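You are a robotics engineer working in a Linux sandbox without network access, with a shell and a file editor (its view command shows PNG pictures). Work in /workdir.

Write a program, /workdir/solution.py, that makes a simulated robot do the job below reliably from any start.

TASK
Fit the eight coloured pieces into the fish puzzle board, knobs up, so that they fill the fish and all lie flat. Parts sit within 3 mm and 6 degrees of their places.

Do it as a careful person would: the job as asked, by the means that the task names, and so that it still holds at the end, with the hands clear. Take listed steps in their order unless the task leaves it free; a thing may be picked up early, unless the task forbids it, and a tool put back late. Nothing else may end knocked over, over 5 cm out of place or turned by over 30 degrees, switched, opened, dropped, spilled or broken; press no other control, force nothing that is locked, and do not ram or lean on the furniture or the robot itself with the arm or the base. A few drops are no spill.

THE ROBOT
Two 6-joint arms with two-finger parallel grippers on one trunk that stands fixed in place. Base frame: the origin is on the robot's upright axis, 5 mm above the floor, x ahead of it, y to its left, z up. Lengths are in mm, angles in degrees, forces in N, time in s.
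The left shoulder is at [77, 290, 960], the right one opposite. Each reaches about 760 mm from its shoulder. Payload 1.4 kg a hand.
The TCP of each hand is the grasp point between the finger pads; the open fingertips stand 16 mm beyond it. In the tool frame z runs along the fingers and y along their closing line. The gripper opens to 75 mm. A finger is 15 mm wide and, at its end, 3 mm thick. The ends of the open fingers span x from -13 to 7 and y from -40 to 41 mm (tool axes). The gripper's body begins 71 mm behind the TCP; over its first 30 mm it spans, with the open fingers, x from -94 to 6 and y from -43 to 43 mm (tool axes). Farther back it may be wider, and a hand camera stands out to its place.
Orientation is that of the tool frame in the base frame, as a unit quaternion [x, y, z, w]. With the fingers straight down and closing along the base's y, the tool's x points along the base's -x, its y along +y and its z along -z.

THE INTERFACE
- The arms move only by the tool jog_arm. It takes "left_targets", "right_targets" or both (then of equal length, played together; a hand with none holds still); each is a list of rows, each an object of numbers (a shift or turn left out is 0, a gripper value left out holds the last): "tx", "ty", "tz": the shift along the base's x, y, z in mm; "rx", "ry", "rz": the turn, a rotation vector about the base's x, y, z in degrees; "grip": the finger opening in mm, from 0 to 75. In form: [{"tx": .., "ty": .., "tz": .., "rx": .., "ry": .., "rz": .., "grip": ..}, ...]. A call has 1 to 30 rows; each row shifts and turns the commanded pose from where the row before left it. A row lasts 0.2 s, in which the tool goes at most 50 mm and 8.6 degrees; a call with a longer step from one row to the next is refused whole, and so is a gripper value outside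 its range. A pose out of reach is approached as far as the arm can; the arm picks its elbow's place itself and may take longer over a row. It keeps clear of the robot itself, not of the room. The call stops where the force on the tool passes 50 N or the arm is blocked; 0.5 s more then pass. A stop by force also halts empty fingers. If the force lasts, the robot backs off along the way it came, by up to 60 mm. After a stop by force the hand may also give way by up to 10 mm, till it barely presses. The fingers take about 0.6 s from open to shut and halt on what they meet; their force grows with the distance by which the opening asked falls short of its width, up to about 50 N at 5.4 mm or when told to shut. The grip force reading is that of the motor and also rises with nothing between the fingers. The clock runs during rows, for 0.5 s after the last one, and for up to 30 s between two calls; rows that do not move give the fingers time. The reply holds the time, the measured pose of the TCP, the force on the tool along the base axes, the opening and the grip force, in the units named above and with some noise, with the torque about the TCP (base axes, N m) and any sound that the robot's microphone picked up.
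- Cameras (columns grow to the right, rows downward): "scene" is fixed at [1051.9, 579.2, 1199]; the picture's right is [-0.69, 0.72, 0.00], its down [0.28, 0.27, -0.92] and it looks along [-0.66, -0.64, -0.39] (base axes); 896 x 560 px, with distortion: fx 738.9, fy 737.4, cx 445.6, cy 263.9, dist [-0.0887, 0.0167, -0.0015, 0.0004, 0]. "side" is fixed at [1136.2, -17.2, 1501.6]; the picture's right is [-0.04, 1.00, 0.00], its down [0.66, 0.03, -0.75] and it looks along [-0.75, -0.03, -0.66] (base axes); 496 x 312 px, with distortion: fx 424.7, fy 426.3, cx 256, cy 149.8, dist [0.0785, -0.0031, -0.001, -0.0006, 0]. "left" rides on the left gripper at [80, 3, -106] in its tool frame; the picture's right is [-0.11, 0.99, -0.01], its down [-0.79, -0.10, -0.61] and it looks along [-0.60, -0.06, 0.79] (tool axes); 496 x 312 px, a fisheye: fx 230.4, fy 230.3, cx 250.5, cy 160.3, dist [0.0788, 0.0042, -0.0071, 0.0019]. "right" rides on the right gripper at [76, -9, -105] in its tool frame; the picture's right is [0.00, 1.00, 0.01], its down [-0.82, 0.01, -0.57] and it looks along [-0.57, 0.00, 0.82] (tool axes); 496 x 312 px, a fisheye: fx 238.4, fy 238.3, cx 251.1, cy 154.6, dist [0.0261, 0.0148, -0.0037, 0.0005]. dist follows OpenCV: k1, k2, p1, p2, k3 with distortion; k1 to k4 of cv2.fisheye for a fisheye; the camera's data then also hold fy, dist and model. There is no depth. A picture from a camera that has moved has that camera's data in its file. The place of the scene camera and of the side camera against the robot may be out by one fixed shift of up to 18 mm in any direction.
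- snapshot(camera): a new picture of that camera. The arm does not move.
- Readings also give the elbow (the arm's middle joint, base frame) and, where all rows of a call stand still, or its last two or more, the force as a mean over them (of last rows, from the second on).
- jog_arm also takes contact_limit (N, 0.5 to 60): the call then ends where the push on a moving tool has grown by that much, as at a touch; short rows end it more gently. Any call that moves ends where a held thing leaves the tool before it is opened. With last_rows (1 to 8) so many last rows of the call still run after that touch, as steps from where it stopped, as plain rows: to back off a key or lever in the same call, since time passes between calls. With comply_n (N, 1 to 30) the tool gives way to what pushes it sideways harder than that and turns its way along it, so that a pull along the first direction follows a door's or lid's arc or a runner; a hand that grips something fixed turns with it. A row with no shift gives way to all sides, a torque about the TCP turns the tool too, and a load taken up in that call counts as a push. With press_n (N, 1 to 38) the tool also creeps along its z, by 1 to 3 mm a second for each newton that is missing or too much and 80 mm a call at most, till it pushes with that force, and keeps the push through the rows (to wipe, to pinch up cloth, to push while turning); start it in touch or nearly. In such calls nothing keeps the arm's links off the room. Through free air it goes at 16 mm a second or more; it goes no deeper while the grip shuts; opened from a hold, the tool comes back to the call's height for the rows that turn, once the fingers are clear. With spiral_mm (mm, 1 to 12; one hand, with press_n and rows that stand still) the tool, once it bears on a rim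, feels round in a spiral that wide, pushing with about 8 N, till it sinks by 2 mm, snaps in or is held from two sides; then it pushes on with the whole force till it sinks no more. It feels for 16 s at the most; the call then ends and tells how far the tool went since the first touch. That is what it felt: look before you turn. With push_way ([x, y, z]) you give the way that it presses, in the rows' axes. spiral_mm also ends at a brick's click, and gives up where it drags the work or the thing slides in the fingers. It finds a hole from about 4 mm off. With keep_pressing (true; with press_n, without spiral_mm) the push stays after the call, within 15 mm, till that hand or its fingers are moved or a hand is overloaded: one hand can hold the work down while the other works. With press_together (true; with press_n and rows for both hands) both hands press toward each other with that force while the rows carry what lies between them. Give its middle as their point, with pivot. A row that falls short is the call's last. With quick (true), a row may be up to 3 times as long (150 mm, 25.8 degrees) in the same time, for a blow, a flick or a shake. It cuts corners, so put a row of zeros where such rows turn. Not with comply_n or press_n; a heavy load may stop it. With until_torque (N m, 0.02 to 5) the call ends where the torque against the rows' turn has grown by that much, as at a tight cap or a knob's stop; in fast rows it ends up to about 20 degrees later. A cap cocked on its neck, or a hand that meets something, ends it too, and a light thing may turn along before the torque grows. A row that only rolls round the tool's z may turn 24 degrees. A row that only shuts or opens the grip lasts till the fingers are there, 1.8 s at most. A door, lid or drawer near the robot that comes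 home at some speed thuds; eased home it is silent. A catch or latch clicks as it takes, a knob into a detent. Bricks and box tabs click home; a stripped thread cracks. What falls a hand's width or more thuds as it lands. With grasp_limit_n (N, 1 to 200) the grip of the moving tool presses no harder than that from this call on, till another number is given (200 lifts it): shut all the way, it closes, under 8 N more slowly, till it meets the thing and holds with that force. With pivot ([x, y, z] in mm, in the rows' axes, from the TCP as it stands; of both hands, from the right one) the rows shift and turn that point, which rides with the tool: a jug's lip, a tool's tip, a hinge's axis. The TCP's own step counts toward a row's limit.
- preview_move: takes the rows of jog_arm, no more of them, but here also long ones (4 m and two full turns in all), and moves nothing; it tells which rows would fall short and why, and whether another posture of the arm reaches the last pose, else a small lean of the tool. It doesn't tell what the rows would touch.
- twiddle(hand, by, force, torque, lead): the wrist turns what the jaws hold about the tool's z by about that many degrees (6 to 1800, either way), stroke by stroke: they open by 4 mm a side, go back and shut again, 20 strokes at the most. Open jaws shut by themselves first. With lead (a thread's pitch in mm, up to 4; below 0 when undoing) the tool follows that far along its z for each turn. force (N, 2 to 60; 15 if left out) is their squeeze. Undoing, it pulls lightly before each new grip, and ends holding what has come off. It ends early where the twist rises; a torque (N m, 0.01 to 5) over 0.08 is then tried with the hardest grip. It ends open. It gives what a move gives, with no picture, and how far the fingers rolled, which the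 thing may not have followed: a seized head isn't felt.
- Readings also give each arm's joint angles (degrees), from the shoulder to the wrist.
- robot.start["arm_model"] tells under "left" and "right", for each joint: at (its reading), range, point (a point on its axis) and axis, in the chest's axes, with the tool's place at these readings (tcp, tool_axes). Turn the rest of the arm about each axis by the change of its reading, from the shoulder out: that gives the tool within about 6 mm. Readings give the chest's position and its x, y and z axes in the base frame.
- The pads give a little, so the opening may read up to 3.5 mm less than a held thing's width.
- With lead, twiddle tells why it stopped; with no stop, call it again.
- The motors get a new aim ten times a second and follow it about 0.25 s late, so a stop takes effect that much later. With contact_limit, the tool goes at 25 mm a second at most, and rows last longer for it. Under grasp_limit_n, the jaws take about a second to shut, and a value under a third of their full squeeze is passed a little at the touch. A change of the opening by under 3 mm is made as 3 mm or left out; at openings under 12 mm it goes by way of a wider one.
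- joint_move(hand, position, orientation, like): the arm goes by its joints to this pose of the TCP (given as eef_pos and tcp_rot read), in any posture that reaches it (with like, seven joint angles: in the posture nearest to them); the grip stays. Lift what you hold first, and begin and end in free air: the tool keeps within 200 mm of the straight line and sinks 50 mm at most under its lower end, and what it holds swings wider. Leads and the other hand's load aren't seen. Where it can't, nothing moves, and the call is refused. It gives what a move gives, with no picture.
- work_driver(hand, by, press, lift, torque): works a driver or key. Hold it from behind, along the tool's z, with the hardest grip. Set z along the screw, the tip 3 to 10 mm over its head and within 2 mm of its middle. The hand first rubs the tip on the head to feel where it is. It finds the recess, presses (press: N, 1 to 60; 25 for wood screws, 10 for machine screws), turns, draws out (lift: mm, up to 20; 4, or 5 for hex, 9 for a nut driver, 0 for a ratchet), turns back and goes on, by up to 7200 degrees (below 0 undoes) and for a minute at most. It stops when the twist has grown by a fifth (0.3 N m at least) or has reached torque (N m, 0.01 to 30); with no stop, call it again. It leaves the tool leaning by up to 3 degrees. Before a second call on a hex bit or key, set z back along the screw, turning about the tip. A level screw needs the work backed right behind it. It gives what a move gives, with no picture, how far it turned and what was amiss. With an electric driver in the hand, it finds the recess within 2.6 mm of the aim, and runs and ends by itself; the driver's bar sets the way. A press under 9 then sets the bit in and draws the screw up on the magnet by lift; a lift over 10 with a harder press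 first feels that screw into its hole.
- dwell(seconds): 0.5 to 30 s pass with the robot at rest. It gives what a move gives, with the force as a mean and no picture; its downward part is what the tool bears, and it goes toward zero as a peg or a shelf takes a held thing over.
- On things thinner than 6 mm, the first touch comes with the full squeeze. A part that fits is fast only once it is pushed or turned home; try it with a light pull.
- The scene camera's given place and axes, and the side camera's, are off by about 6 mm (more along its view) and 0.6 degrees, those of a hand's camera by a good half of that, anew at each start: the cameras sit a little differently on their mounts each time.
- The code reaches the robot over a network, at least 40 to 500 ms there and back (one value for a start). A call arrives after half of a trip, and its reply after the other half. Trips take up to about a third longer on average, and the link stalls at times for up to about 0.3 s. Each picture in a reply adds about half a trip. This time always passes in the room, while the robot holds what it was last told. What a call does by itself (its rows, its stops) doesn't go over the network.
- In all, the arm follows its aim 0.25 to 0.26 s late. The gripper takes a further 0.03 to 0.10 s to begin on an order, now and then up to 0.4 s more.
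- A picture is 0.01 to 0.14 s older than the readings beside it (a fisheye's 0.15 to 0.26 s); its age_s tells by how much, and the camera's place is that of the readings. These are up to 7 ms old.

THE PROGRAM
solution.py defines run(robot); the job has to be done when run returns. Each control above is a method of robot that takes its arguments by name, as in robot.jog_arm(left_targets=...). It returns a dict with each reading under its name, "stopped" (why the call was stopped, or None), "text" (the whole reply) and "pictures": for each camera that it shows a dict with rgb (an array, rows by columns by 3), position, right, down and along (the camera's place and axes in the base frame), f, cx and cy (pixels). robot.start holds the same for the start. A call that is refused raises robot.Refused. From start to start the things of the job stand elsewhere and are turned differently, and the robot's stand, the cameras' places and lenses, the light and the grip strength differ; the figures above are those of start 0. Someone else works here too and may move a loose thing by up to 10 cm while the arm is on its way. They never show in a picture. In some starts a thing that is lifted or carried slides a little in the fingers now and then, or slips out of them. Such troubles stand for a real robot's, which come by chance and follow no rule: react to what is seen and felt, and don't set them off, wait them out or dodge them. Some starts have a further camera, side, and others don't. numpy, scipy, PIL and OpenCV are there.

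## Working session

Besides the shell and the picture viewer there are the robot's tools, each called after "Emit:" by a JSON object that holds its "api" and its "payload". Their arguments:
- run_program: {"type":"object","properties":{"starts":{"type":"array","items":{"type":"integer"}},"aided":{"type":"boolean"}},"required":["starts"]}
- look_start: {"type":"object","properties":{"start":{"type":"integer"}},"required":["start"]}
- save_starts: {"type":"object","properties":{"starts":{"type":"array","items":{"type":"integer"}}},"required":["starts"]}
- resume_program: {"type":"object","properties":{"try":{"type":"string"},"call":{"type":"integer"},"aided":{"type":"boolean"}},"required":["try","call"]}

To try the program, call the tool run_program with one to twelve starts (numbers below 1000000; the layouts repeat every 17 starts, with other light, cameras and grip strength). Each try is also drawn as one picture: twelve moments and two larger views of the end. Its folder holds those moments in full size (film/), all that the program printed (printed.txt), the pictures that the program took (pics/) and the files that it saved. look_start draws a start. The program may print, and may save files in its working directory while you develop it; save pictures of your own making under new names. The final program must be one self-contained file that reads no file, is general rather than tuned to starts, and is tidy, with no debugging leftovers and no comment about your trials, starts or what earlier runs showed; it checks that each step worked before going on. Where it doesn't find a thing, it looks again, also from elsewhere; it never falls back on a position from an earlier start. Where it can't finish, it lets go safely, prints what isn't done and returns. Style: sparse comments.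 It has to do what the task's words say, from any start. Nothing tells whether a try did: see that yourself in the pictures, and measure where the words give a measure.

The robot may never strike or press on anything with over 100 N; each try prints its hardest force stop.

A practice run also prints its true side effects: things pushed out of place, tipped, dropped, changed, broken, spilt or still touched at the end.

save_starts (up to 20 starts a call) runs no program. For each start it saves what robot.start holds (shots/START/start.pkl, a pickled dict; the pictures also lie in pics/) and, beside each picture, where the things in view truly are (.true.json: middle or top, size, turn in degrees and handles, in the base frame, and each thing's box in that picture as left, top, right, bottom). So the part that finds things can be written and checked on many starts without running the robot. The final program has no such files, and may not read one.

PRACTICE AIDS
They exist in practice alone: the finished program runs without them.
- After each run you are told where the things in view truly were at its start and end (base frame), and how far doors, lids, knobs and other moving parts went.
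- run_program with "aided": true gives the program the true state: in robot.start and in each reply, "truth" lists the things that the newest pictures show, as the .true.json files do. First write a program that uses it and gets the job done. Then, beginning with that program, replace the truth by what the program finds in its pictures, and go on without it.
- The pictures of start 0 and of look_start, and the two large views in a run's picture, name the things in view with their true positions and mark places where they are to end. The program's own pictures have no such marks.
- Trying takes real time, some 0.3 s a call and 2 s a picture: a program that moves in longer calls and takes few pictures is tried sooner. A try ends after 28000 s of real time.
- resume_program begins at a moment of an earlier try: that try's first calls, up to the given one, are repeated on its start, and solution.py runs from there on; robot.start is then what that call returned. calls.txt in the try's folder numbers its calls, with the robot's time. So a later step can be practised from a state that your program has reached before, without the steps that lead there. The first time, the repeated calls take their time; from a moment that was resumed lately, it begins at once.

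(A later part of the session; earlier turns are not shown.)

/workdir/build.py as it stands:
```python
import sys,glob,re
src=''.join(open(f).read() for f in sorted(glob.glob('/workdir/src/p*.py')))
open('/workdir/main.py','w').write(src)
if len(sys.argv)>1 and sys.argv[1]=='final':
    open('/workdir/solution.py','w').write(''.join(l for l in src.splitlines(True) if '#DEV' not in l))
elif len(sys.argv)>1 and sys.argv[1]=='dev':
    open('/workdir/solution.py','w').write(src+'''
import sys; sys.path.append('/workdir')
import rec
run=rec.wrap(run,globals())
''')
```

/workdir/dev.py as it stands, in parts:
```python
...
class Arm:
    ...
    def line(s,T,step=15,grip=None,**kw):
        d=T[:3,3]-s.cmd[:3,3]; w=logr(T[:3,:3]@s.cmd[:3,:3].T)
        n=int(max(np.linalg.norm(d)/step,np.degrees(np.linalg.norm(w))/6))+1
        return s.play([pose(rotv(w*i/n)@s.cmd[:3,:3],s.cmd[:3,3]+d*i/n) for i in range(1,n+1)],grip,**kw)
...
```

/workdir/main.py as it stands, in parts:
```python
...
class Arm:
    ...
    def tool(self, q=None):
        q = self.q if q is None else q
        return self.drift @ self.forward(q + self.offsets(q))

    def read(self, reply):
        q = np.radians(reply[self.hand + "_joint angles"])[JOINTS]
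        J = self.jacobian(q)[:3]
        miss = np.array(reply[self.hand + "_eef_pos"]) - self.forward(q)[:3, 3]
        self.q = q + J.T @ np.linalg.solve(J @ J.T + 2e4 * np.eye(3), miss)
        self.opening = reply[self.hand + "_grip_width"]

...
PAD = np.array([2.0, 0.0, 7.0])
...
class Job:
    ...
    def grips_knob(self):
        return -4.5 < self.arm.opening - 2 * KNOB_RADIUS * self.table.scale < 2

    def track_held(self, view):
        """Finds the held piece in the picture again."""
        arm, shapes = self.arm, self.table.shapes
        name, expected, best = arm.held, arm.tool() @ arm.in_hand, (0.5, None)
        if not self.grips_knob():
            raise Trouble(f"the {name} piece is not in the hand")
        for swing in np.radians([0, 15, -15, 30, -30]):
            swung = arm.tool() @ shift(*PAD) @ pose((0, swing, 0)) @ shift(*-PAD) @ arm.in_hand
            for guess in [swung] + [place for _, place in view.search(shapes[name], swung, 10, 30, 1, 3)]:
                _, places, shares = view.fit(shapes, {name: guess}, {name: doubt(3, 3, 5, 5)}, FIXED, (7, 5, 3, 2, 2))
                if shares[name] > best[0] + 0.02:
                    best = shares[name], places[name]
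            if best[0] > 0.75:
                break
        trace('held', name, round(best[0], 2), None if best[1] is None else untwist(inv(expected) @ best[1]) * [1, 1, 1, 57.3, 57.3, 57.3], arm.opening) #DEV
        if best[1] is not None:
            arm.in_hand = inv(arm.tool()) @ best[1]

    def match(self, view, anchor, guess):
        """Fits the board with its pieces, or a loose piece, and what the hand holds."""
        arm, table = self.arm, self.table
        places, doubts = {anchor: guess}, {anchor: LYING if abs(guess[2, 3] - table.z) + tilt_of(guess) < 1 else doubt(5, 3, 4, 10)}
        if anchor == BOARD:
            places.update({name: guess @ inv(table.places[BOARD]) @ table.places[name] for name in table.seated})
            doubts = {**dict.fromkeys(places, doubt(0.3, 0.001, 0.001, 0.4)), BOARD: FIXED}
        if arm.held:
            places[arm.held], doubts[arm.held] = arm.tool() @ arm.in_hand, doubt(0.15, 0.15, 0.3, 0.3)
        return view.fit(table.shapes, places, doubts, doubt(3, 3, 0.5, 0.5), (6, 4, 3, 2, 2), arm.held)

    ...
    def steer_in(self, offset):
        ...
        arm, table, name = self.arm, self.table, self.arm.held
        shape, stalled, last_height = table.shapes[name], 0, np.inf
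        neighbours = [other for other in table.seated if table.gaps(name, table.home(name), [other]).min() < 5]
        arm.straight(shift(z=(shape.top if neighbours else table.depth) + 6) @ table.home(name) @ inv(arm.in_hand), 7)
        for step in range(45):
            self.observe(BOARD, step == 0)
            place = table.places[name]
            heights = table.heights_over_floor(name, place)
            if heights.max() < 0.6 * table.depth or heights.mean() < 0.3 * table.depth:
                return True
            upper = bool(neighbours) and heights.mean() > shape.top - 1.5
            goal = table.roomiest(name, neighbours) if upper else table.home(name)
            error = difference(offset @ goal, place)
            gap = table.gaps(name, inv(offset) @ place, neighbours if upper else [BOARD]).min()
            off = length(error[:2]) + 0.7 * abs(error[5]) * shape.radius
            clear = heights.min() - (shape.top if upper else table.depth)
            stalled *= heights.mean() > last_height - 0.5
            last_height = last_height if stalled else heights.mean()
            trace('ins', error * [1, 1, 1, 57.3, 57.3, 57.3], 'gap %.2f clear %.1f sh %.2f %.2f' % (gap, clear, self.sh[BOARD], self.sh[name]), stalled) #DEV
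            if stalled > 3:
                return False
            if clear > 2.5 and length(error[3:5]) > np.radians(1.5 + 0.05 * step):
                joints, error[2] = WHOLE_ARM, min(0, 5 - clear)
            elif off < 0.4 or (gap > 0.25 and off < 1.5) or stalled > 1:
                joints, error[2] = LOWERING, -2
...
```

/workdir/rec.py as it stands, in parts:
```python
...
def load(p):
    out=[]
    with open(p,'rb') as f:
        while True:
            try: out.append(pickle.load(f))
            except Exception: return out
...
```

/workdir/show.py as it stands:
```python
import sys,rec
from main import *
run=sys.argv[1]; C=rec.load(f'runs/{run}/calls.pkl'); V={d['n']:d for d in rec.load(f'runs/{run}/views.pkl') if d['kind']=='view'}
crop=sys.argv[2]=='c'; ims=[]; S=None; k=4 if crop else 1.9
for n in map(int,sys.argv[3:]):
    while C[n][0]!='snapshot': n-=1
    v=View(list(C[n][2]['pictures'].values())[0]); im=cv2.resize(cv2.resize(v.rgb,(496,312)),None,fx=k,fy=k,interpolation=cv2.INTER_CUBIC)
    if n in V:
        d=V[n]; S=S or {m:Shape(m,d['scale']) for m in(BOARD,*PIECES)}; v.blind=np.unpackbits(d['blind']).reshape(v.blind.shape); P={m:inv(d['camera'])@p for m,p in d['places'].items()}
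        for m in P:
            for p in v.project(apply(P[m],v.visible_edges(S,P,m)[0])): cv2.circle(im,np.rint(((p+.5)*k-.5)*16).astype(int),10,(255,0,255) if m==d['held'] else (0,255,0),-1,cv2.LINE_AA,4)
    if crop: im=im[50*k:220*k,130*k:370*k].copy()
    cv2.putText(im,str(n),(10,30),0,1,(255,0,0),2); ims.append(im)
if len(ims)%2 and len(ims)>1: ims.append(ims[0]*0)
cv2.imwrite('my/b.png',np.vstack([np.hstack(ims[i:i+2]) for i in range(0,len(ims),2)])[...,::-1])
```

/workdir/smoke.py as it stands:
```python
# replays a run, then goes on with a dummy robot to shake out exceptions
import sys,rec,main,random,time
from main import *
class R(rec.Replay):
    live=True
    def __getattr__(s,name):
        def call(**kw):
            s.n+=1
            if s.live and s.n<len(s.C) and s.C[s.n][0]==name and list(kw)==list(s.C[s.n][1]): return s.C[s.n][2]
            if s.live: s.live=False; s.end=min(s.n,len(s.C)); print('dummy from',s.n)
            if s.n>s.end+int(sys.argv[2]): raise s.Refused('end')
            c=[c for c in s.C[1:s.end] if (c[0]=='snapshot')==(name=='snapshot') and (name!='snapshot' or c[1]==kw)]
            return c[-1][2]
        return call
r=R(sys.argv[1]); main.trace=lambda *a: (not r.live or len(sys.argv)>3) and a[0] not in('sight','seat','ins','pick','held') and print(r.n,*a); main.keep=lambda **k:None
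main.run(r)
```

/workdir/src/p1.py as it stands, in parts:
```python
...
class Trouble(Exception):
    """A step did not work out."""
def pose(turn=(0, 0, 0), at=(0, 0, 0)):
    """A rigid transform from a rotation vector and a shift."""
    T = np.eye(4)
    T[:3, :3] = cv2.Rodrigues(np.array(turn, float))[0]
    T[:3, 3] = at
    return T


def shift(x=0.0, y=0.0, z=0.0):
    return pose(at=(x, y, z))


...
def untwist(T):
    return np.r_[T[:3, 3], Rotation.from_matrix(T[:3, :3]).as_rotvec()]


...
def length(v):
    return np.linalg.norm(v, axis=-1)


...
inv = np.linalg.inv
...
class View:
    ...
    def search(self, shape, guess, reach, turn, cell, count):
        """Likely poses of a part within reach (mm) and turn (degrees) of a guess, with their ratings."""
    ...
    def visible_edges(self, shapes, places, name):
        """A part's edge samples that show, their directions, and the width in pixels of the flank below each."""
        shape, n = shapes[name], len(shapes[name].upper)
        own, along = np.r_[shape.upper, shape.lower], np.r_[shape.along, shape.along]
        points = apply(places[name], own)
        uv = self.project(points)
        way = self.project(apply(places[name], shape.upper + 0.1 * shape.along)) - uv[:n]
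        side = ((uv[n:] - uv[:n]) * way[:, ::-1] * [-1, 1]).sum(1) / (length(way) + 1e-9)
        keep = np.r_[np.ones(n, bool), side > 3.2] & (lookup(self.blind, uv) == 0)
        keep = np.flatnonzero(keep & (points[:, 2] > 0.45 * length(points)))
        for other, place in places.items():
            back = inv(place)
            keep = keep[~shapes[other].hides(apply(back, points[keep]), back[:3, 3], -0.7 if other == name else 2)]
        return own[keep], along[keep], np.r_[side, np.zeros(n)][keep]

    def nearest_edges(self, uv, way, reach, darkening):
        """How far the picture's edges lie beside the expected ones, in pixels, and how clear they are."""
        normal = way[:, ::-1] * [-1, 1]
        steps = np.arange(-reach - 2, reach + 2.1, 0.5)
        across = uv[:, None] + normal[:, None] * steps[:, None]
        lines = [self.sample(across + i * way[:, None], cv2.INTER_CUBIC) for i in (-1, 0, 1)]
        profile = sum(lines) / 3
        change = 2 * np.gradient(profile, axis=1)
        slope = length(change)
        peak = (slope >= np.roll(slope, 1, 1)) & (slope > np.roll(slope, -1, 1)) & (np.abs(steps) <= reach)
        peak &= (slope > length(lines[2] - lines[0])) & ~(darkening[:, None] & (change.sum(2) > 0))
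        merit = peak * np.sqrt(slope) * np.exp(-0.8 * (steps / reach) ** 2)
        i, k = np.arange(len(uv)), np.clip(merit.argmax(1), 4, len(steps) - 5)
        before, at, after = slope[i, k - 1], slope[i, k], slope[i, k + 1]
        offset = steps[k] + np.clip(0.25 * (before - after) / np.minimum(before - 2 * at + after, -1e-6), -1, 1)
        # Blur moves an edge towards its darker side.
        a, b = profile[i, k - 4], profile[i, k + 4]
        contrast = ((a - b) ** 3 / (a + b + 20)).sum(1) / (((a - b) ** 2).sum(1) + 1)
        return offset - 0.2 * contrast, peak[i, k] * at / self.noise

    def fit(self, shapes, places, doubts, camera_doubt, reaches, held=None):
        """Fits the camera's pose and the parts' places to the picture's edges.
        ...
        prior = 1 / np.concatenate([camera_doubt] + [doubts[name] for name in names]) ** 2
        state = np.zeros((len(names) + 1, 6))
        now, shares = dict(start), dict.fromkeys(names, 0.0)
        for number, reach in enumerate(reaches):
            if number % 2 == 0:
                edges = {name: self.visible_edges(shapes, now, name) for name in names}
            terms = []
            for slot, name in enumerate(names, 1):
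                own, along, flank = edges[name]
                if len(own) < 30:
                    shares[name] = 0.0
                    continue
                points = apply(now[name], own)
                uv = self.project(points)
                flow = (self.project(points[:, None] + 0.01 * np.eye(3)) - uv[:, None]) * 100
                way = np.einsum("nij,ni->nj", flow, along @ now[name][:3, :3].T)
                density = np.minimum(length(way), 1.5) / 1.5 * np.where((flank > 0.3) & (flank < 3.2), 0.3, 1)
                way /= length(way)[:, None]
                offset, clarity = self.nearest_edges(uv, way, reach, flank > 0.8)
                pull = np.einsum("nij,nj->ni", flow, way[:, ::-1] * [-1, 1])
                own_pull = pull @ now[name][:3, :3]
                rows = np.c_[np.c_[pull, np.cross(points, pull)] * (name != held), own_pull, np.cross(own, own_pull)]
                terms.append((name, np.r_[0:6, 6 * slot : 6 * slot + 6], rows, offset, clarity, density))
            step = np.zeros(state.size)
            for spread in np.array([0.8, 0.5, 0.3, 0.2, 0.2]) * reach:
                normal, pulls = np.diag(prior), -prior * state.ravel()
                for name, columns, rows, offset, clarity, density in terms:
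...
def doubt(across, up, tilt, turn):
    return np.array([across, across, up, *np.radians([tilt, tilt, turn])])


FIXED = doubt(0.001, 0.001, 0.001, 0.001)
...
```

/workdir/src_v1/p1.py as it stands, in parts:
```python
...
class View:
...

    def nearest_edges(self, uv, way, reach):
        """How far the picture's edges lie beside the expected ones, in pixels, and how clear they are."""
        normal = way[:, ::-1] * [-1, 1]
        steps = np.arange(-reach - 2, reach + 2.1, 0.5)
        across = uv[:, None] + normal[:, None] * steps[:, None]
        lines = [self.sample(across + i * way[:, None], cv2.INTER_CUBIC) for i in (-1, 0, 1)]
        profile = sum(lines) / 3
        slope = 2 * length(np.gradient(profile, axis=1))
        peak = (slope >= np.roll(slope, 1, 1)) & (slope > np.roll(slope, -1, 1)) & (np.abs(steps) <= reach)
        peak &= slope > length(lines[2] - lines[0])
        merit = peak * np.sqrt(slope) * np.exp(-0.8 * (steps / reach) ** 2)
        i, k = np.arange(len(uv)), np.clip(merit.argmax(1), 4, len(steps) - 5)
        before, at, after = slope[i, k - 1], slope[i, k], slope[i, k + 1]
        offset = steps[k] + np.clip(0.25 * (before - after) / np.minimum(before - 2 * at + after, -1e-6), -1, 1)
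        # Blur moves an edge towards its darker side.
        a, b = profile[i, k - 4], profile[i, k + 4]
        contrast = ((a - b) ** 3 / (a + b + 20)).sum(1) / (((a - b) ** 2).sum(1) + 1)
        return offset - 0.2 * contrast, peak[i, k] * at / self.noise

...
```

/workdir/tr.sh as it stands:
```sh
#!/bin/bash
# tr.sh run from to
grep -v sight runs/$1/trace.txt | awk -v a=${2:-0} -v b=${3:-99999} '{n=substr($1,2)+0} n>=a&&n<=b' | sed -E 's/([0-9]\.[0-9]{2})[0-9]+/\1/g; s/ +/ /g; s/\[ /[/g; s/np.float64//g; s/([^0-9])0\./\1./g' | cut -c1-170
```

```bash
cd /workdir && cat > ed.py <<'EOF'
class F:
    def __init__(s,n): s.f=f'/workdir/src/p{n}.py'; s.p=open(s.f).read()
    def rep(s,a,b):
        assert s.p.count(a)==1,(s.p.count(a),a); s.p=s.p.replace(a,b); open(s.f,'w').write(s.p)
    def cut(s,a,b,new):
        i=s.p.index(a); j=s.p.index(b,i) if b else len(s.p); s.p=s.p[:i]+new+s.p[j:]; open(s.f,'w').write(s.p)
EOF
python - <<'EOF'
from ed import F
f=F(1)
f.rep('def nearest_edges(self, uv, way, reach, darkening):','def nearest_edges(self, uv, way, reach):')
f.rep('''        change = 2 * np.gradient(profile, axis=1)
        slope = length(change)
''','''        slope = 2 * length(np.gradient(profile, axis=1))
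''')
f.rep('''(slope > length(lines[2] - lines[0])) & ~(darkening[:, None] & (change.sum(2) > 0))''','slope > length(lines[2] - lines[0])')
f.rep('reach, flank > 0.8)','reach)')
f.rep('''"""A part's edge samples that show, their directions, and the width in pixels of the flank below each."""''','''"""A part's edge samples that show, their directions and their weights; places are in the camera's frame."""''')
f.rep('np.r_[side, np.zeros(n)][keep]','np.tile(np.where((side > 0.3) & (side < 3.2), 0.4, 1), 2)[keep]')
f.rep('own, along, flank =','own, along, weight =')
f.rep('np.minimum(length(way), 1.5) / 1.5 * np.where((flank > 0.3) & (flank < 3.2), 0.3, 1)','weight * np.minimum(length(way), 1.5) / 1.5')
f=F(4)
f.cut('    def track_held(','    def match(','''    def track_held(self, view):
        """Finds the held piece in the picture again; it may have slid or swung in the fingers."""
        arm, shapes, name = self.arm, self.table.shapes, self.arm.held
        if not self.grips_knob():
            raise Trouble(f"the {name} piece is not in the hand")

        def refine(guess, tilt):
            _, places, shares = view.fit(shapes, {name: guess}, {name: doubt(2, 2, tilt, 5)}, FIXED, (7, 5, 3, 2, 2))
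            return shares[name] - 0.02 * tilt, places[name]

        matches = []
        expected = arm.tool() @ arm.in_hand #DEV
        for swing, tilt in (0, 0.25), (0, 4), (15, 4), (-15, 4), (30, 4), (-30, 4):
            swung = arm.tool() @ shift(*PAD) @ pose((0, np.radians(swing), 0)) @ shift(*-PAD) @ arm.in_hand
            guesses = [swung] + [place for _, place in view.search(shapes[name], swung, 10, 30, 1, 3)]
            matches += [refine(guess, tilt) for guess in guesses]
            share, place = max(matches, key=lambda match: match[0])
            if share > 0.75:
                break
        trace('held', name, round(share, 2), len(matches), untwist(inv(expected) @ place) * [1, 1, 1, 57.3, 57.3, 57.3], arm.opening) #DEV
        if share > 0.45:
            arm.in_hand = inv(arm.tool()) @ place

''')
f.rep('doubt(0.15, 0.15, 0.3, 0.3)','doubt(0.15, 0.15, 0.15, 0.3)')
f.rep('if heights.max() < 0.6 * table.depth or heights.mean() < 0.3 * table.depth:','if heights.mean() < table.depth - 2.3 and heights.max() < table.depth - 0.5:')
f.rep('stalled *= heights.mean() > last_height - 0.5','stalled *= heights.mean() > last_height - 0.5 and clear < 1.2')
EOF
python build.py dev && sed -i 's/C\[n\]\[0\]!=/C[n][0]!=/' show.py && timeout 500 python smoke.py 017_start1 5 2>&1 | tail -3
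```

```text
70 PLAN yellow 0.3769427520531746 right lean 7.999999999999994 None
Giving up: end.
Not in the board: yellow, teal, white, orange, blue, red, green, purple.
```

Emit:
{"api": "run_program", "payload": {"starts": [0,1,4], "aided": true}}

```text
start 0: the program ran to its end; ended at 1166 s after 734 calls; force stops 0; side effects: none; picture: runs/018_start0/film.png
truly, at the start (base frame, mm): fish puzzle board middle [557.0, -109.0, 756.0], turned -92.0 degrees; yellow puzzle piece middle [578.0, -299.0, 759.0], turned 102.0 degrees; teal puzzle piece middle [366.0, 190.0, 759.0], turned 99.0 degrees; white puzzle piece middle [460.0, -390.0, 759.0], turned -103.0 degrees; orange puzzle piece middle [400.0, -216.0, 759.0], turned 137.0 degrees; blue puzzle piece middle [595.0, -397.0, 759.0], turned 28.0 degrees; red puzzle piece middle [403.0, -3.0, 759.0], turned 174.0 degrees; green puzzle piece middle [441.0, 158.0, 759.0], turned -64.0 degrees; purple puzzle piece middle [518.0, 373.0, 759.0], turned 160.0 degrees; flat table carton first short flap middle [651.0, 200.0, 814.0], turned to -0.0 degrees (shut 0.0, open 110.0); flat table carton back long flap middle [635.0, 274.0, 818.0], turned to -0.0 degrees (shut 0.0, open 110.0); flat table carton front long flap middle [687.0, 267.0, 818.0], turned to -0.0 degrees (shut 0.0, open 110.0)
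truly, at the end (base frame, mm): fish puzzle board middle [557.0, -109.0, 756.0], turned -92.0 degrees; yellow puzzle piece middle [561.0, -18.0, 774.0], turned -92.0 degrees; teal puzzle piece middle [584.0, -60.0, 774.0], turned -93.0 degrees; white puzzle piece middle [543.0, -63.0, 774.0], turned -93.0 degrees; orange puzzle piece middle [557.0, -103.0, 774.0], turned -92.0 degrees; blue puzzle piece middle [556.0, -146.0, 774.0], turned -92.0 degrees; red puzzle piece middle [554.0, -192.0, 774.0], turned -92.0 degrees; green puzzle piece middle [611.0, -105.0, 774.0], turned -92.0 degrees; purple puzzle piece middle [504.0, -108.0, 774.0], turned -92.0 degrees; tall table carton first short flap middle [673.0, 500.0, 892.0], turned to -0.0 degrees (shut 0.0, open 110.0); flat table carton back long flap middle [635.0, 274.0, 818.0], turned to -0.0 degrees (shut 0.0, open 110.0)
truly, parts that move: flat table carton first short flap turns from 0 (shut) to 110 (open) degrees: -0 at the start, -0 to -0 on the way, -0 at the end; flat table carton back long flap turns from 0 (shut) to 110 (open) degrees: -0 at the start, -0 to -0 on the way, -0 at the end; flat table carton front long flap turns from 0 (shut) to 110 (open) degrees: -0 at the start, -0 to -0 on the way, -0 at the end; flat table carton second short flap turns from 0 (shut) to 110 (open) degrees: -0 at the start, -0 to -0 on the way, -0 at the end; tall table carton first short flap turns from 0 (shut) to 110 (open) degrees: -0 at the start, -0 to -0 on the way, -0 at the end; tall table carton back long flap turns from 0 (shut) to 110 (open) degrees: -0 at the start, -0 to -0 on the way, -0 at the end; tall table carton front long flap turns from 0 (shut) to 110 (open) degrees: -0 at the start, -0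 to -0 on the way, -0 at the end
Trying again: the red piece does not go in.
Trying again: the green piece is not to be seen.
Trying again: lost sight of the green piece.
Trying again: the right arm stopped: out of reach.
Trying again: the right arm stopped: out of reach.
Trying again: lost sight of the green piece.
All eight pieces sit flat in the board.
calls 734 clock 1165.7 real 1177 cpu 127

start 1: the program ran to its end; ended at 728 s after 481 calls; force stops 0; side effects: none; picture: runs/018_start1/film.png
truly, at the start (base frame, mm): fish puzzle board middle [497.0, -185.0, 766.0], turned -75.0 degrees; yellow puzzle piece middle [339.0, -226.0, 770.0], turned -47.0 degrees; teal puzzle piece middle [459.0, 176.0, 770.0], turned 24.0 degrees; white puzzle piece middle [484.0, -475.0, 770.0], turned 1.0 degrees; orange puzzle piece middle [453.0, 41.0, 770.0], turned -168.0 degrees; blue puzzle piece middle [590.0, -488.0, 770.0], turned 99.0 degrees; red puzzle piece middle [407.0, -400.0, 770.0], turned 93.0 degrees; green puzzle piece middle [604.0, 24.0, 770.0], turned -171.0 degrees; purple puzzle piece middle [521.0, 275.0, 770.0], turned 17.0 degrees; flat table carton first short flap middle [639.0, 128.0, 820.0], turned to -0.0 degrees (shut 0.0, open 110.0); flat table carton back long flap middle [628.0, 199.0, 825.0], turned to -0.0 degrees (shut 0.0, open 110.0); flat table carton front long flap middle [676.0, 189.0, 825.0], turned to -0.0 degrees (shut 0.0, open 110.0); flat table carton middle [652.0, 194.0, 787.0], turned 79.0 degrees; flat table carton second short flap middle [665.0, 260.0, 820.0], turned to -0.0 degrees (shut 0.0, open 110.0)
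truly, at the end (base frame, mm): fish puzzle board middle [497.0, -185.0, 766.0], turned -75.0 degrees; yellow puzzle piece middle [473.0, -94.0, 786.0], turned -76.0 degrees; teal puzzle piece middle [509.0, -129.0, 786.0], turned -76.0 degrees; white puzzle piece middle [469.0, -144.0, 786.0], turned -76.0 degrees; orange puzzle piece middle [496.0, -181.0, 786.0], turned -76.0 degrees; blue puzzle piece middle [506.0, -224.0, 786.0], turned -76.0 degrees; red puzzle piece middle [518.0, -270.0, 786.0], turned -75.0 degrees; green puzzle piece middle [550.0, -166.0, 786.0], turned -74.0 degrees; purple puzzle piece middle [443.0, -202.0, 786.0], turned -76.0 degrees; tall table carton back long flap middle [657.0, 418.0, 899.0], turned to -0.0 degrees (shut 0.0, open 110.0); tall table carton first short flap middle [665.0, 365.0, 895.0], turned to -0.0 degrees (shut 0.0, open 110.0)
truly, parts that move: flat table carton first short flap turns from 0 (shut) to 110 (open) degrees: -0 at the start, -0 to -0 on the way, -0 at the end; flat table carton back long flap turns from 0 (shut) to 110 (open) degrees: -0 at the start, -0 to -0 on the way, -0 at the end; flat table carton front long flap turns from 0 (shut) to 110 (open) degrees: -0 at the start, -0 to -0 on the way, -0 at the end; flat table carton second short flap turns from 0 (shut) to 110 (open) degrees: -0 at the start, -0 to -0 on the way, -0 at the end; tall table carton first short flap turns from 0 (shut) to 110 (open) degrees: -0 at the start, -0 to -0 on the way, -0 at the end; tall table carton back long flap turns from 0 (shut) to 110 (open) degrees: -0 at the start, -0 to -0 on the way, -0 at the end; tall table carton front long flap turns from 0 (shut) to 110 (open) degrees: -0 at the start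, -0 to -0 on the way, -0 at the end
All eight pieces sit flat in the board.
calls 481 clock 728.4 real 679 cpu 49

start 4: the program ran to its end; ended at 639 s after 517 calls; force stops 0; side effects: none; picture: runs/018_start4/film.png
truly, at the start (base frame, mm): fish puzzle board middle [365.0, -179.0, 758.0], turned -7.0 degrees; yellow puzzle piece middle [224.0, -419.0, 762.0], turned -85.0 degrees; teal puzzle piece middle [408.0, 164.0, 762.0], turned 6.0 degrees; white puzzle piece middle [442.0, -421.0, 762.0], turned 69.0 degrees; orange puzzle piece middle [396.0, 311.0, 762.0], turned -72.0 degrees; blue puzzle piece middle [317.0, 49.0, 762.0], turned -79.0 degrees; red puzzle piece middle [250.0, -345.0, 762.0], turned 89.0 degrees; green puzzle piece middle [508.0, 26.0, 762.0], turned 101.0 degrees; purple puzzle piece middle [327.0, -449.0, 762.0], turned -126.0 degrees; tall table carton first short flap middle [618.0, 444.0, 881.0], turned to -0.0 degrees (shut 0.0, open 110.0); flat table carton back long flap middle [541.0, 205.0, 815.0], turned to -0.0 degrees (shut 0.0, open 110.0); flat table carton second short flap middle [584.0, 260.0, 810.0], turned to -0.0 degrees (shut 0.0, open 110.0); tall table carton back long flap middle [646.0, 487.0, 886.0], turned to -0.0 degrees (shut 0.0, open 110.0); tall table carton front long flap middle [667.0, 430.0, 886.0], turned to -0.0 degrees (shut 0.0, open 110.0); flat table carton front long flap middle [587.0, 190.0, 815.0], turned to -0.0 degrees (shut 0.0, open 110.0); flat table carton middle [564.0, 197.0, 778.0], turned 72.0 degrees
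truly, at the end (base frame, mm): fish puzzle board middle [365.0, -179.0, 758.0], turned -7.0 degrees; yellow puzzle piece middle [267.0, -168.0, 779.0], turned -8.0 degrees; teal puzzle piece middle [315.0, -146.0, 779.0], turned -7.0 degrees; white puzzle piece middle [315.0, -191.0, 779.0], turned -7.0 degrees; orange puzzle piece middle [360.0, -179.0, 779.0], turned -7.0 degrees; blue puzzle piece middle [406.0, -184.0, 779.0], turned -7.0 degrees; red puzzle piece middle [456.0, -190.0, 779.0], turned -7.0 degrees; green puzzle piece middle [366.0, -120.0, 779.0], turned -7.0 degrees; purple puzzle piece middle [360.0, -238.0, 779.0], turned -7.0 degrees; tall table carton first short flap middle [618.0, 444.0, 881.0], turned to -0.0 degrees (shut 0.0, open 110.0); flat table carton back long flap middle [541.0, 205.0, 815.0], turned to -0.0 degrees (shut 0.0, open 110.0); flat table carton second short flap middle [584.0, 260.0, 810.0], turned to -0.0 degrees (shut 0.0, open 110.0); tall table carton back long flap middle [646.0, 487.0, 886.0], turned to -0.0 degrees (shut 0.0, open 110.0); tall table carton front long flap middle [667.0, 430.0, 886.0], turned to -0.0 degrees (shut 0.0, open 110.0); flat table carton middle [564.0, 197.0, 778.0], turned 72.0 degrees; pale pink wrapping sheet middle [630.0, -357.0, 752.0], its own corners [[744.0, -438.0, 748.0], [749.0, -281.0, 759.0], [518.0, -277.0, 755.0], [512.0, -431.0, 753.0]], 100% lying open
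truly, parts that move: tall table carton first short flap turns from 0 (shut) to 110 (open) degrees: -0 at the start, -0 to -0 on the way, -0 at the end; flat table carton back long flap turns from 0 (shut) to 110 (open) degrees: -0 at the start, -0 to -0 on the way, -0 at the end; flat table carton second short flap turns from 0 (shut) to 110 (open) degrees: -0 at the start, -0 to -0 on the way, -0 at the end; tall table carton back long flap turns from 0 (shut) to 110 (open) degrees: -0 at the start, -0 to -0 on the way, -0 at the end; tall table carton front long flap turns from 0 (shut) to 110 (open) degrees: -0 at the start, -0 to -0 on the way, -0 at the end; flat table carton front long flap turns from 0 (shut) to 110 (open) degrees: -0 at the start, -0 to -0 on the way, -0 at the end; flat table carton first short flap turns from 0 (shut) to 110 (open) degrees: -0 at the start, -0 to -0 on the way, -0 at the end
All eight pieces sit flat in the board.
calls 517 clock 639.1 real 765 cpu 56
```

```bash
cd /workdir && cp -r src src_v2
cat > sum.py <<'EOF'
import sys,re,glob
for run in sys.argv[1:]:
  for d in sorted(glob.glob(f'runs/{run}*'),key=lambda s:int(s.split('start')[1])):
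    print('==',d[5:]); out=''; cnt={}
    def flush():
        global out,cnt
        out+=''.join(f' {k}{v}' for k,v in cnt.items()); cnt={}
    seats=0
    for l in open(d+'/trace.txt'):
        w=l.replace('[ ','[').split()
        if len(w)<2 or l[0]!='[': continue
        k=w[1]
        if k in('pick','ins','in','seat'): cnt[k]=cnt.get(k,0)+1; continue
        if k=='PLAN':
            flush(); 
            if not out.split()[1:2]==[w[2]]: print(out); out=f'{w[0]} {w[2]}'
            out+=f' |{w[4][0]}{float(w[6]):.0f}'+('' if w[7]=='None' else 'S')
        elif k=='posture': flush(); out+=f' q3={float(w[4]):.0f}'
        elif k=='TROUBLE': flush(); out+=f' !!{w[0]}'+' '.join(w[2:])+'!!'
        elif k=='found' and (float(w[3])<.8 or 'pick' in out): flush(); out+=f' F:{w[2]}{float(w[3]):.2f}'
        elif k=='held' and float(w[3])<.7: cnt['lowheld']=cnt.get('lowheld',0)+1
        elif k=='Traceback': out+=' CRASH'
    flush(); print(out)
EOF
python sum.py 018; grep -A3 STOP runs/018_start0/trace.txt | grep -a "reach" | cut -c1-300; grep -a "out of reach" runs/018_start0/trace.txt | cut -c1-400
```

```text
== 018_start0
 F:white0.70
[53] yellow |r21S pick4 |r26 pick2 q3=61 ins3 in3 seat1
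[103] teal |l21S pick2 |r31 pick2 q3=67 ins8 in1 seat1
[158] white |r21 pick4 q3=72 ins5 in2 seat1
[192] orange |r21 pick3 q3=67 ins8 in3 seat1
[235] blue |r-10 pick9 q3=53 ins3 in1 seat1
[275] red |r0 pick5 q3=60 ins39 !![375]the red piece does not go in!! seat40 F:red1.00 |r-10 pick3 q3=60 ins32 in1 seat1
[495] green |r31 pick2 q3=59 ins4 in2 seat1
[524] purple |l8S pick2 |r0 pick9 q3=72 ins4 in1 seat25 F:green0.55 F:green0.55 !![626]the green piece is not to be seen!! F:green0.55 F:green0.63
[659] green |l-10S !![662]lost sight of the green piece!! F:green0.61 |r36 !![674]the right arm stopped: out of reach!! F:green0.55 F:green0.55 |r45S !![712]the right arm stopped: out of reach!! F:green0.66 |l0S !![722]lost sight of the green piece!! seat24
== 018_start1

[55] yellow |r0 pick3 q3=74 ins10 in1 seat1
[96] teal |l31S pick2 |r0 pick3 q3=67 ins13 in2 seat1
[165] white |r0 pick2 q3=72 ins8 in1 seat1
[199] orange |r15 pick3 q3=77 ins5 in2 seat1
[231] blue |r26S pick2 |r0 pick2 q3=74 ins7 in1 seat1
[281] red |r0 pick3 q3=52 ins18 in1 seat1
[339] green |l41S pick2 |r21 pick4 q3=67 ins11 lowheld3 in3 seat1
[408] purple |l15S pick2 |r0 pick2 q3=85 ins12 in1 seat17
== 018_start4

[55] yellow |r-10 pick4 q3=121 ins3 in3 seat1
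[91] teal |l21 pick2 q3=68 ins10 in3 lowheld1 seat1
[136] white |r0 pick1 q3=123 ins11 in3 seat1
[182] orange |l8S pick3 |r31S pick5 |r0 pick2 q3=106 ins9 lowheld1 in3 seat1
[265] blue |r0 pick2 q3=89 ins7 in2 seat9
[303] red |r0 pick2 q3=74 ins9 in1 seat1
[339] green |r21 pick3 q3=103 ins53 in2 seat1
[469] purple |r0 pick4 q3=34 ins6 in1 seat1
right hand out of reach, approached as far as the arm can: row 14 (row 14: the arm would meet the robot's body; short by 3.0 mm and 1.0 degrees)
right hand out of reach, approached as far as the arm can: row 1 (row 1: the arm would meet the robot's body; short by 8.0 mm and 2.0 degrees)
right hand out of reach, approached as far as the arm can: row 14 (row 14: the arm would meet the robot's body; short by 3.0 mm and 1.0 degrees)
[674] TROUBLE the right arm stopped: out of reach
right hand out of reach, approached as far as the arm can: row 1 (row 1: the arm would meet the robot's body; short by 8.0 mm and 2.0 degrees)
[712] TROUBLE the right arm stopped: out of reach
```

```bash
cd /workdir && sed -i "s/w=l.replace('\[ ','\[').split()/w=re.sub(r'\\\\[ +','[',l).split()/" sum.py && ./tr.sh 018_start0 285 345 | cut -c1-100; ./tr.sh 018_start0 580 600 | grep "seat" | cut -c1-100 | grep -v "yellow\|orange"
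```

```text
[285] pick [.35 .79 1.8 .57 -.04 -.06] .93 -2.74
[287] pick [.89 .52 1.62 .52 -.15 -.01] .93 -2.73
[289] held red .91 4 [-.74 .3 -.25 .01 -.02 -.02] 11.2
[292] held red .95 4 [.03 .03 -.06 -.02 .54 .04] 11.2
[292] posture [16.85 59.79 58.45 58.34 90.61 -101.31]
[294] held red .98 4 [-.07 -.01 -.1 -.02 .2 -.02] 11.2
[294] ins [3.82 -2.01 -17.94 -.5 .02 -1.1 ] gap -3.86 clear 7.6 sh .93 .98 0
[296] ins [.8 -.07 -11.39 .11 1.1 -.38] gap -.39 clear .3 sh .91 .98 0
[298] ins [.71 .15 -11.33 .09 1.12 -.15] gap -.26 clear .2 sh .93 .98 .0
[300] ins [.56 .09 -10.94 .07 1.28 .01] gap -.16 clear -.3 sh .94 .99 .5
[302] ins [.54 .07 -10.89 -.02 1.59 -.01] gap -.15 clear -.7 sh .94 .97 .0
[304] ins [.51 .01 -10.83 -.14 1.71 -.09] gap -.16 clear -.9 sh .92 .99 .5
[306] ins [.51 -. -10.76 -.23 1.96 -.1 ] gap -.16 clear -1.3 sh .92 .99 1.0
[308] ins [.48 . -10.75 -.22 1.97 -.13] gap -.13 clear -1.3 sh .92 .96 1.5
[310] ins [.5 -.01 -10.66 -.21 2.09 -.17] gap -.18 clear -1.5 sh .93 .97 2.5
[312] ins [-1.54 -.1 -10.93 -.17 2.69 .07] gap -.81 clear -1.8 sh .91 .97 3.5
[315] held red .95 4 [-.01 -.05 . -.01 .11 .09] 11.2
[315] ins [2.36 -.49 -19.26 -.42 .78 -.97] gap -1.99 clear 8.3 sh .92 .95 0
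[317] ins [2.77 -.21 -10.73 -.36 .93 -.26] gap -1.98 clear -.4 sh .91 .99 0
[319] ins [2.88 -.19 -10.7 -.52 1.32 .14] gap -1.92 clear -.8 sh .92 .98 .5
[321] ins [2.78 -.24 -10.75 -.63 1.62 .06] gap -1.93 clear -1.1 sh .91 .99 1.0
[323] ins [2.75 -.24 -10.77 -.73 1.87 -.09] gap -1.93 clear -1.3 sh .91 .98 1.5
[325] ins [2.56 -.13 -10.75 -.75 1.92 -.04] gap -1.81 clear -1.4 sh .92 .98 2.5
[327] ins [2.27 -.08 -10.73 -.84 2.11 -.1 ] gap -1.74 clear -1.6 sh .89 .98 3.5
[330] held red .98 4 [.02 .01 .07 -.03 .05 .01] 11.2
[330] ins [3.05 -.87 -18.01 -.46 .68 -.86] gap -2.64 clear 7.1 sh .88 .98 0
[332] ins [3.36 .64 -10.92 -.05 .8 . ] gap -2.66 clear .1 sh .92 .95 0
[334] ins [3.34 .61 -10.91 -.12 1.02 .01] gap -2.62 clear -.2 sh .91 .98 .5
[336] ins [3.26 .56 -10.94 -.28 1.26 .01] gap -2.54 clear -.4 sh .93 .97 1.0
[338] ins [3.24 .6 -10.95 -.35 1.42 -. ] gap -2.54 clear -.6 sh .92 .97 1.5
[340] ins [-1.4 -.53 -10.91 -.41 2.65 .22] gap -.68 clear -1.8 sh .92 .97 2.5
[342] ins [-1.55 -.42 -10.94 -.35 2.87 .07] gap -.76 clear -2.0 sh .91 .97 3.5
[345] held red .95 4 [-.02 -.04 .01 -.04 .08 .09] 11.2
[345] ins [.74 -.88 -21.39 -.51 .94 -1.04] gap -.64 clear 10.2 sh .92 .96 0
[584] seat purple .96 [-.52 -.13 . -1.1 -.05 -.14] .28
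[588] seat teal .67 [-.67 -.59 -.07 -.22 .13 -.12] .06
[588] seat white .86 [-.72 -.68 .42 .3 .37 -.68] .66
[588] seat blue .84 [-.63 -.46 .46 .43 .49 -.06] .88
[588] seat red .83 [-.03 .22 .23 -.06 .39 -. ] .45
[588] seat green .66 [.32 -1.05 2.04 1.51 -2.02 .32] 3.24
[588] seat purple .89 [-.47 -.34 .01 .23 .07 -.12] .13
[590] seat teal .81 [-.13 -1.84 1.08 -.42 1.7 -.58] 2.11
[590] seat white .90 [.2 -.2 -.19 .65 .68 -.78] .31
[590] seat blue .0 [. . . -. . -.] 1.41e-52
[590] seat red .87 [.58 -.27 .09 .24 .18 -.37] .20
[590] seat green .46 [-.23 -.26 -.48 .65 .23 -.21] -.19
[590] seat purple .84 [.06 -.13 -.18 .28 .3 .44] .13
[594] seat teal .84 [-.26 -.64 .1 .44 .09 -.58] .25
[594] seat white .85 [-.13 -.28 .06 .26 .2 -.59] .24
[594] seat blue .89 [-.06 -.26 .3 -.82 1.56 .86] 1.68
[594] seat red .89 [.08 .11 .05 -.58 .34 .3 ] .47
[594] seat green .83 [-.04 -.15 .15 -.08 -.35 -.19] .38
[594] seat purple .85 [-.21 .19 .29 -.37 .8 .11] .96
```

```bash
cd /workdir && ./tr.sh 018_start4 350 410 | cut -c1-100
```

```text
[352] held green .84 4 [.13 -.28 -.23 -.25 .3 -.14] 12.6
[352] posture [32.26 34.82 102.8 45.27 110.25 92.45]
[354] held green .87 4 [-.29 .14 .06 -.14 .16 .02] 12.6
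[354] ins [2.5 2.65 -15.58 .47 -.58 .23] gap -3.27 clear 4.1 sh .86 .87 0
[356] ins [2.73 .79 -11.62 .22 -.5 .13] gap -1.95 clear .2 sh .81 .86 0
[358] ins [1.77 .35 -11.72 .24 -.33 -.21] gap -.89 clear .4 sh .80 .86 .5
[360] ins [1.93 .28 -11.68 .29 -.36 -.19] gap -1.10 clear .3 sh .84 .86 .5
[362] ins [-.05 -.68 -11.76 .06 .1 .01] gap -.02 clear .5 sh .84 .87 .5
[364] ins [-.08 -.12 -11.77 .26 .08 .12] gap .17 clear .5 sh .84 .88 .5
[366] held green .74 24 [-.69 2.49 2.08 .47 .54 -.37] 12.6
[366] ins [2.33 -2.37 -7.11 -.04 -1.04 -.17] gap -2.06 clear .6 sh .81 .75 .0
[368] held green .75 24 [-.82 .84 .77 .49 .39 -.24] 12.6
[368] ins [1.72 -2.69 -7.92 -.48 -1.09 .76] gap -2.88 clear 1.3 sh .84 .75 .0
[370] ins [1.76 -2.91 -8. -.6 -1.16 .83] gap -3.15 clear 1.3 sh .84 .77 .0
[372] ins [1.58 -3.12 -8.06 -.68 -1.18 .88] gap -3.29 clear 1.3 sh .84 .78 .0
[374] ins [2.02 -2.98 -7.81 -.65 -1.08 .73] gap -3.26 clear 1.2 sh .83 .83 .0
[376] ins [2.37 -2.87 -7.64 -.56 -1.06 .58] gap -3.17 clear 1.0 sh .80 .81 .0
[378] ins [2.42 -2.97 -7.73 -.55 -1.1 .62] gap -3.33 clear 1.1 sh .83 .77 .0
[380] ins [2.1 -3.13 -7.78 -.52 -1.21 .8 ] gap -3.49 clear 1.1 sh .87 .79 .0
[382] ins [2.03 -3.04 -7.66 -.43 -1.25 .9 ] gap -3.46 clear .9 sh .86 .80 .0
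[384] ins [1.95 -2.99 -7.63 -.34 -1.28 1.03] gap -3.49 clear .9 sh .86 .81 .0
[386] ins [2.06 -3.1 -7.63 -.18 -1.2 .82] gap -3.46 clear 1.0 sh .85 .81 .0
[388] ins [1.94 -3.03 -7.56 -.12 -1.2 .86] gap -3.38 clear .9 sh .86 .81 .0
[390] ins [1.91 -2.89 -7.47 -.07 -1.26 .87] gap -3.25 clear .8 sh .87 .79 .0
[392] ins [2.01 -2.77 -7.4 .02 -1.26 .79] gap -3.13 clear .8 sh .84 .79 .0
[394] ins [1.97 -2.8 -7.41 .08 -1.29 .79] gap -3.14 clear .8 sh .84 .82 .0
[396] ins [2.1 -2.63 -7.35 .13 -1.29 .78] gap -3.03 clear .7 sh .82 .80 .0
[398] ins [2.14 -2.66 -7.39 .13 -1.27 .73] gap -3.02 clear .8 sh .82 .84 .0
[400] ins [2.23 -2.65 -7.39 .15 -1.26 .67] gap -3.01 clear .8 sh .80 .84 .0
[402] ins [2.27 -2.79 -7.5 .23 -1.22 .61] gap -3.09 clear .9 sh .85 .84 .0
[404] ins [2.24 -2.92 -7.58 .27 -1.2 .64] gap -3.21 clear 1.0 sh .82 .82 .0
[406] ins [2.15 -2.91 -7.57 .33 -1.23 .67] gap -3.20 clear 1.0 sh .85 .81 .0
[408] ins [2.23 -2.75 -7.45 .37 -1.2 .66] gap -3.08 clear .9 sh .82 .80 .0
[410] ins [2.15 -2.73 -7.45 .34 -1.13 .66] gap -3.03 clear 1.0 sh .83 .81 .0
```

```bash
cd /workdir && python show.py 018_start4 c 364 366 && cp my/b.png my/b1.png && python show.py 018_start0 f 588 590 && python -c "
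import cv2,numpy as np
a=cv2.imread('my/b1.png'); b=cv2.imread('my/b.png'); cv2.imwrite('my/b.png',np.vstack([cv2.resize(a,(b.shape[1],int(a.shape[0]*b.shape[1]/a.shape[1]))),b]))"
cat > t11.py <<'EOF'
import rec,sys,glob,cv2
import numpy as np
cols=[(255,0,0),(0,0,255),(0,160,0),(0,160,200),(200,0,200),(0,0,0)]*3
ims=[np.full((400,600,3),255,np.uint8) for _ in range(6)]
for im in ims:
    for g in range(-4,5): cv2.line(im,(300+g*70,0),(300+g*70,400),(210,210,210)); cv2.line(im,(0,200+g*100),(600,200+g*100),(210,210,210))
for c,run in zip(cols,sorted(sum((glob.glob(f'runs/{a}*') for a in sys.argv[1:]),[]))):
    for d in rec.load(f'{run}/views.pkl'):
        if d['kind']=='nudge' and d['learn']:
            A=np.degrees(d['pulse'] if 'pulse' in d else np.sign(d['wanted'])*d['A']+d['wanted']*[1.3,.9,1.2,1.6,1.7,1.4])
            for j in range(6): cv2.circle(ims[j],(int(300+A[j]*70),int(200-np.degrees(d['got'][j])*100)),3,c,-1 if d['hand']=='right' else 1)
for j in range(6): cv2.putText(ims[j],f'j{j+1}',(5,20),0,.7,(0,0,0))
cv2.imwrite('my/c.png',np.vstack([np.hstack(ims[:3]),np.hstack(ims[3:])]))
EOF
python t11.py 018
```

```text
(no output)
```

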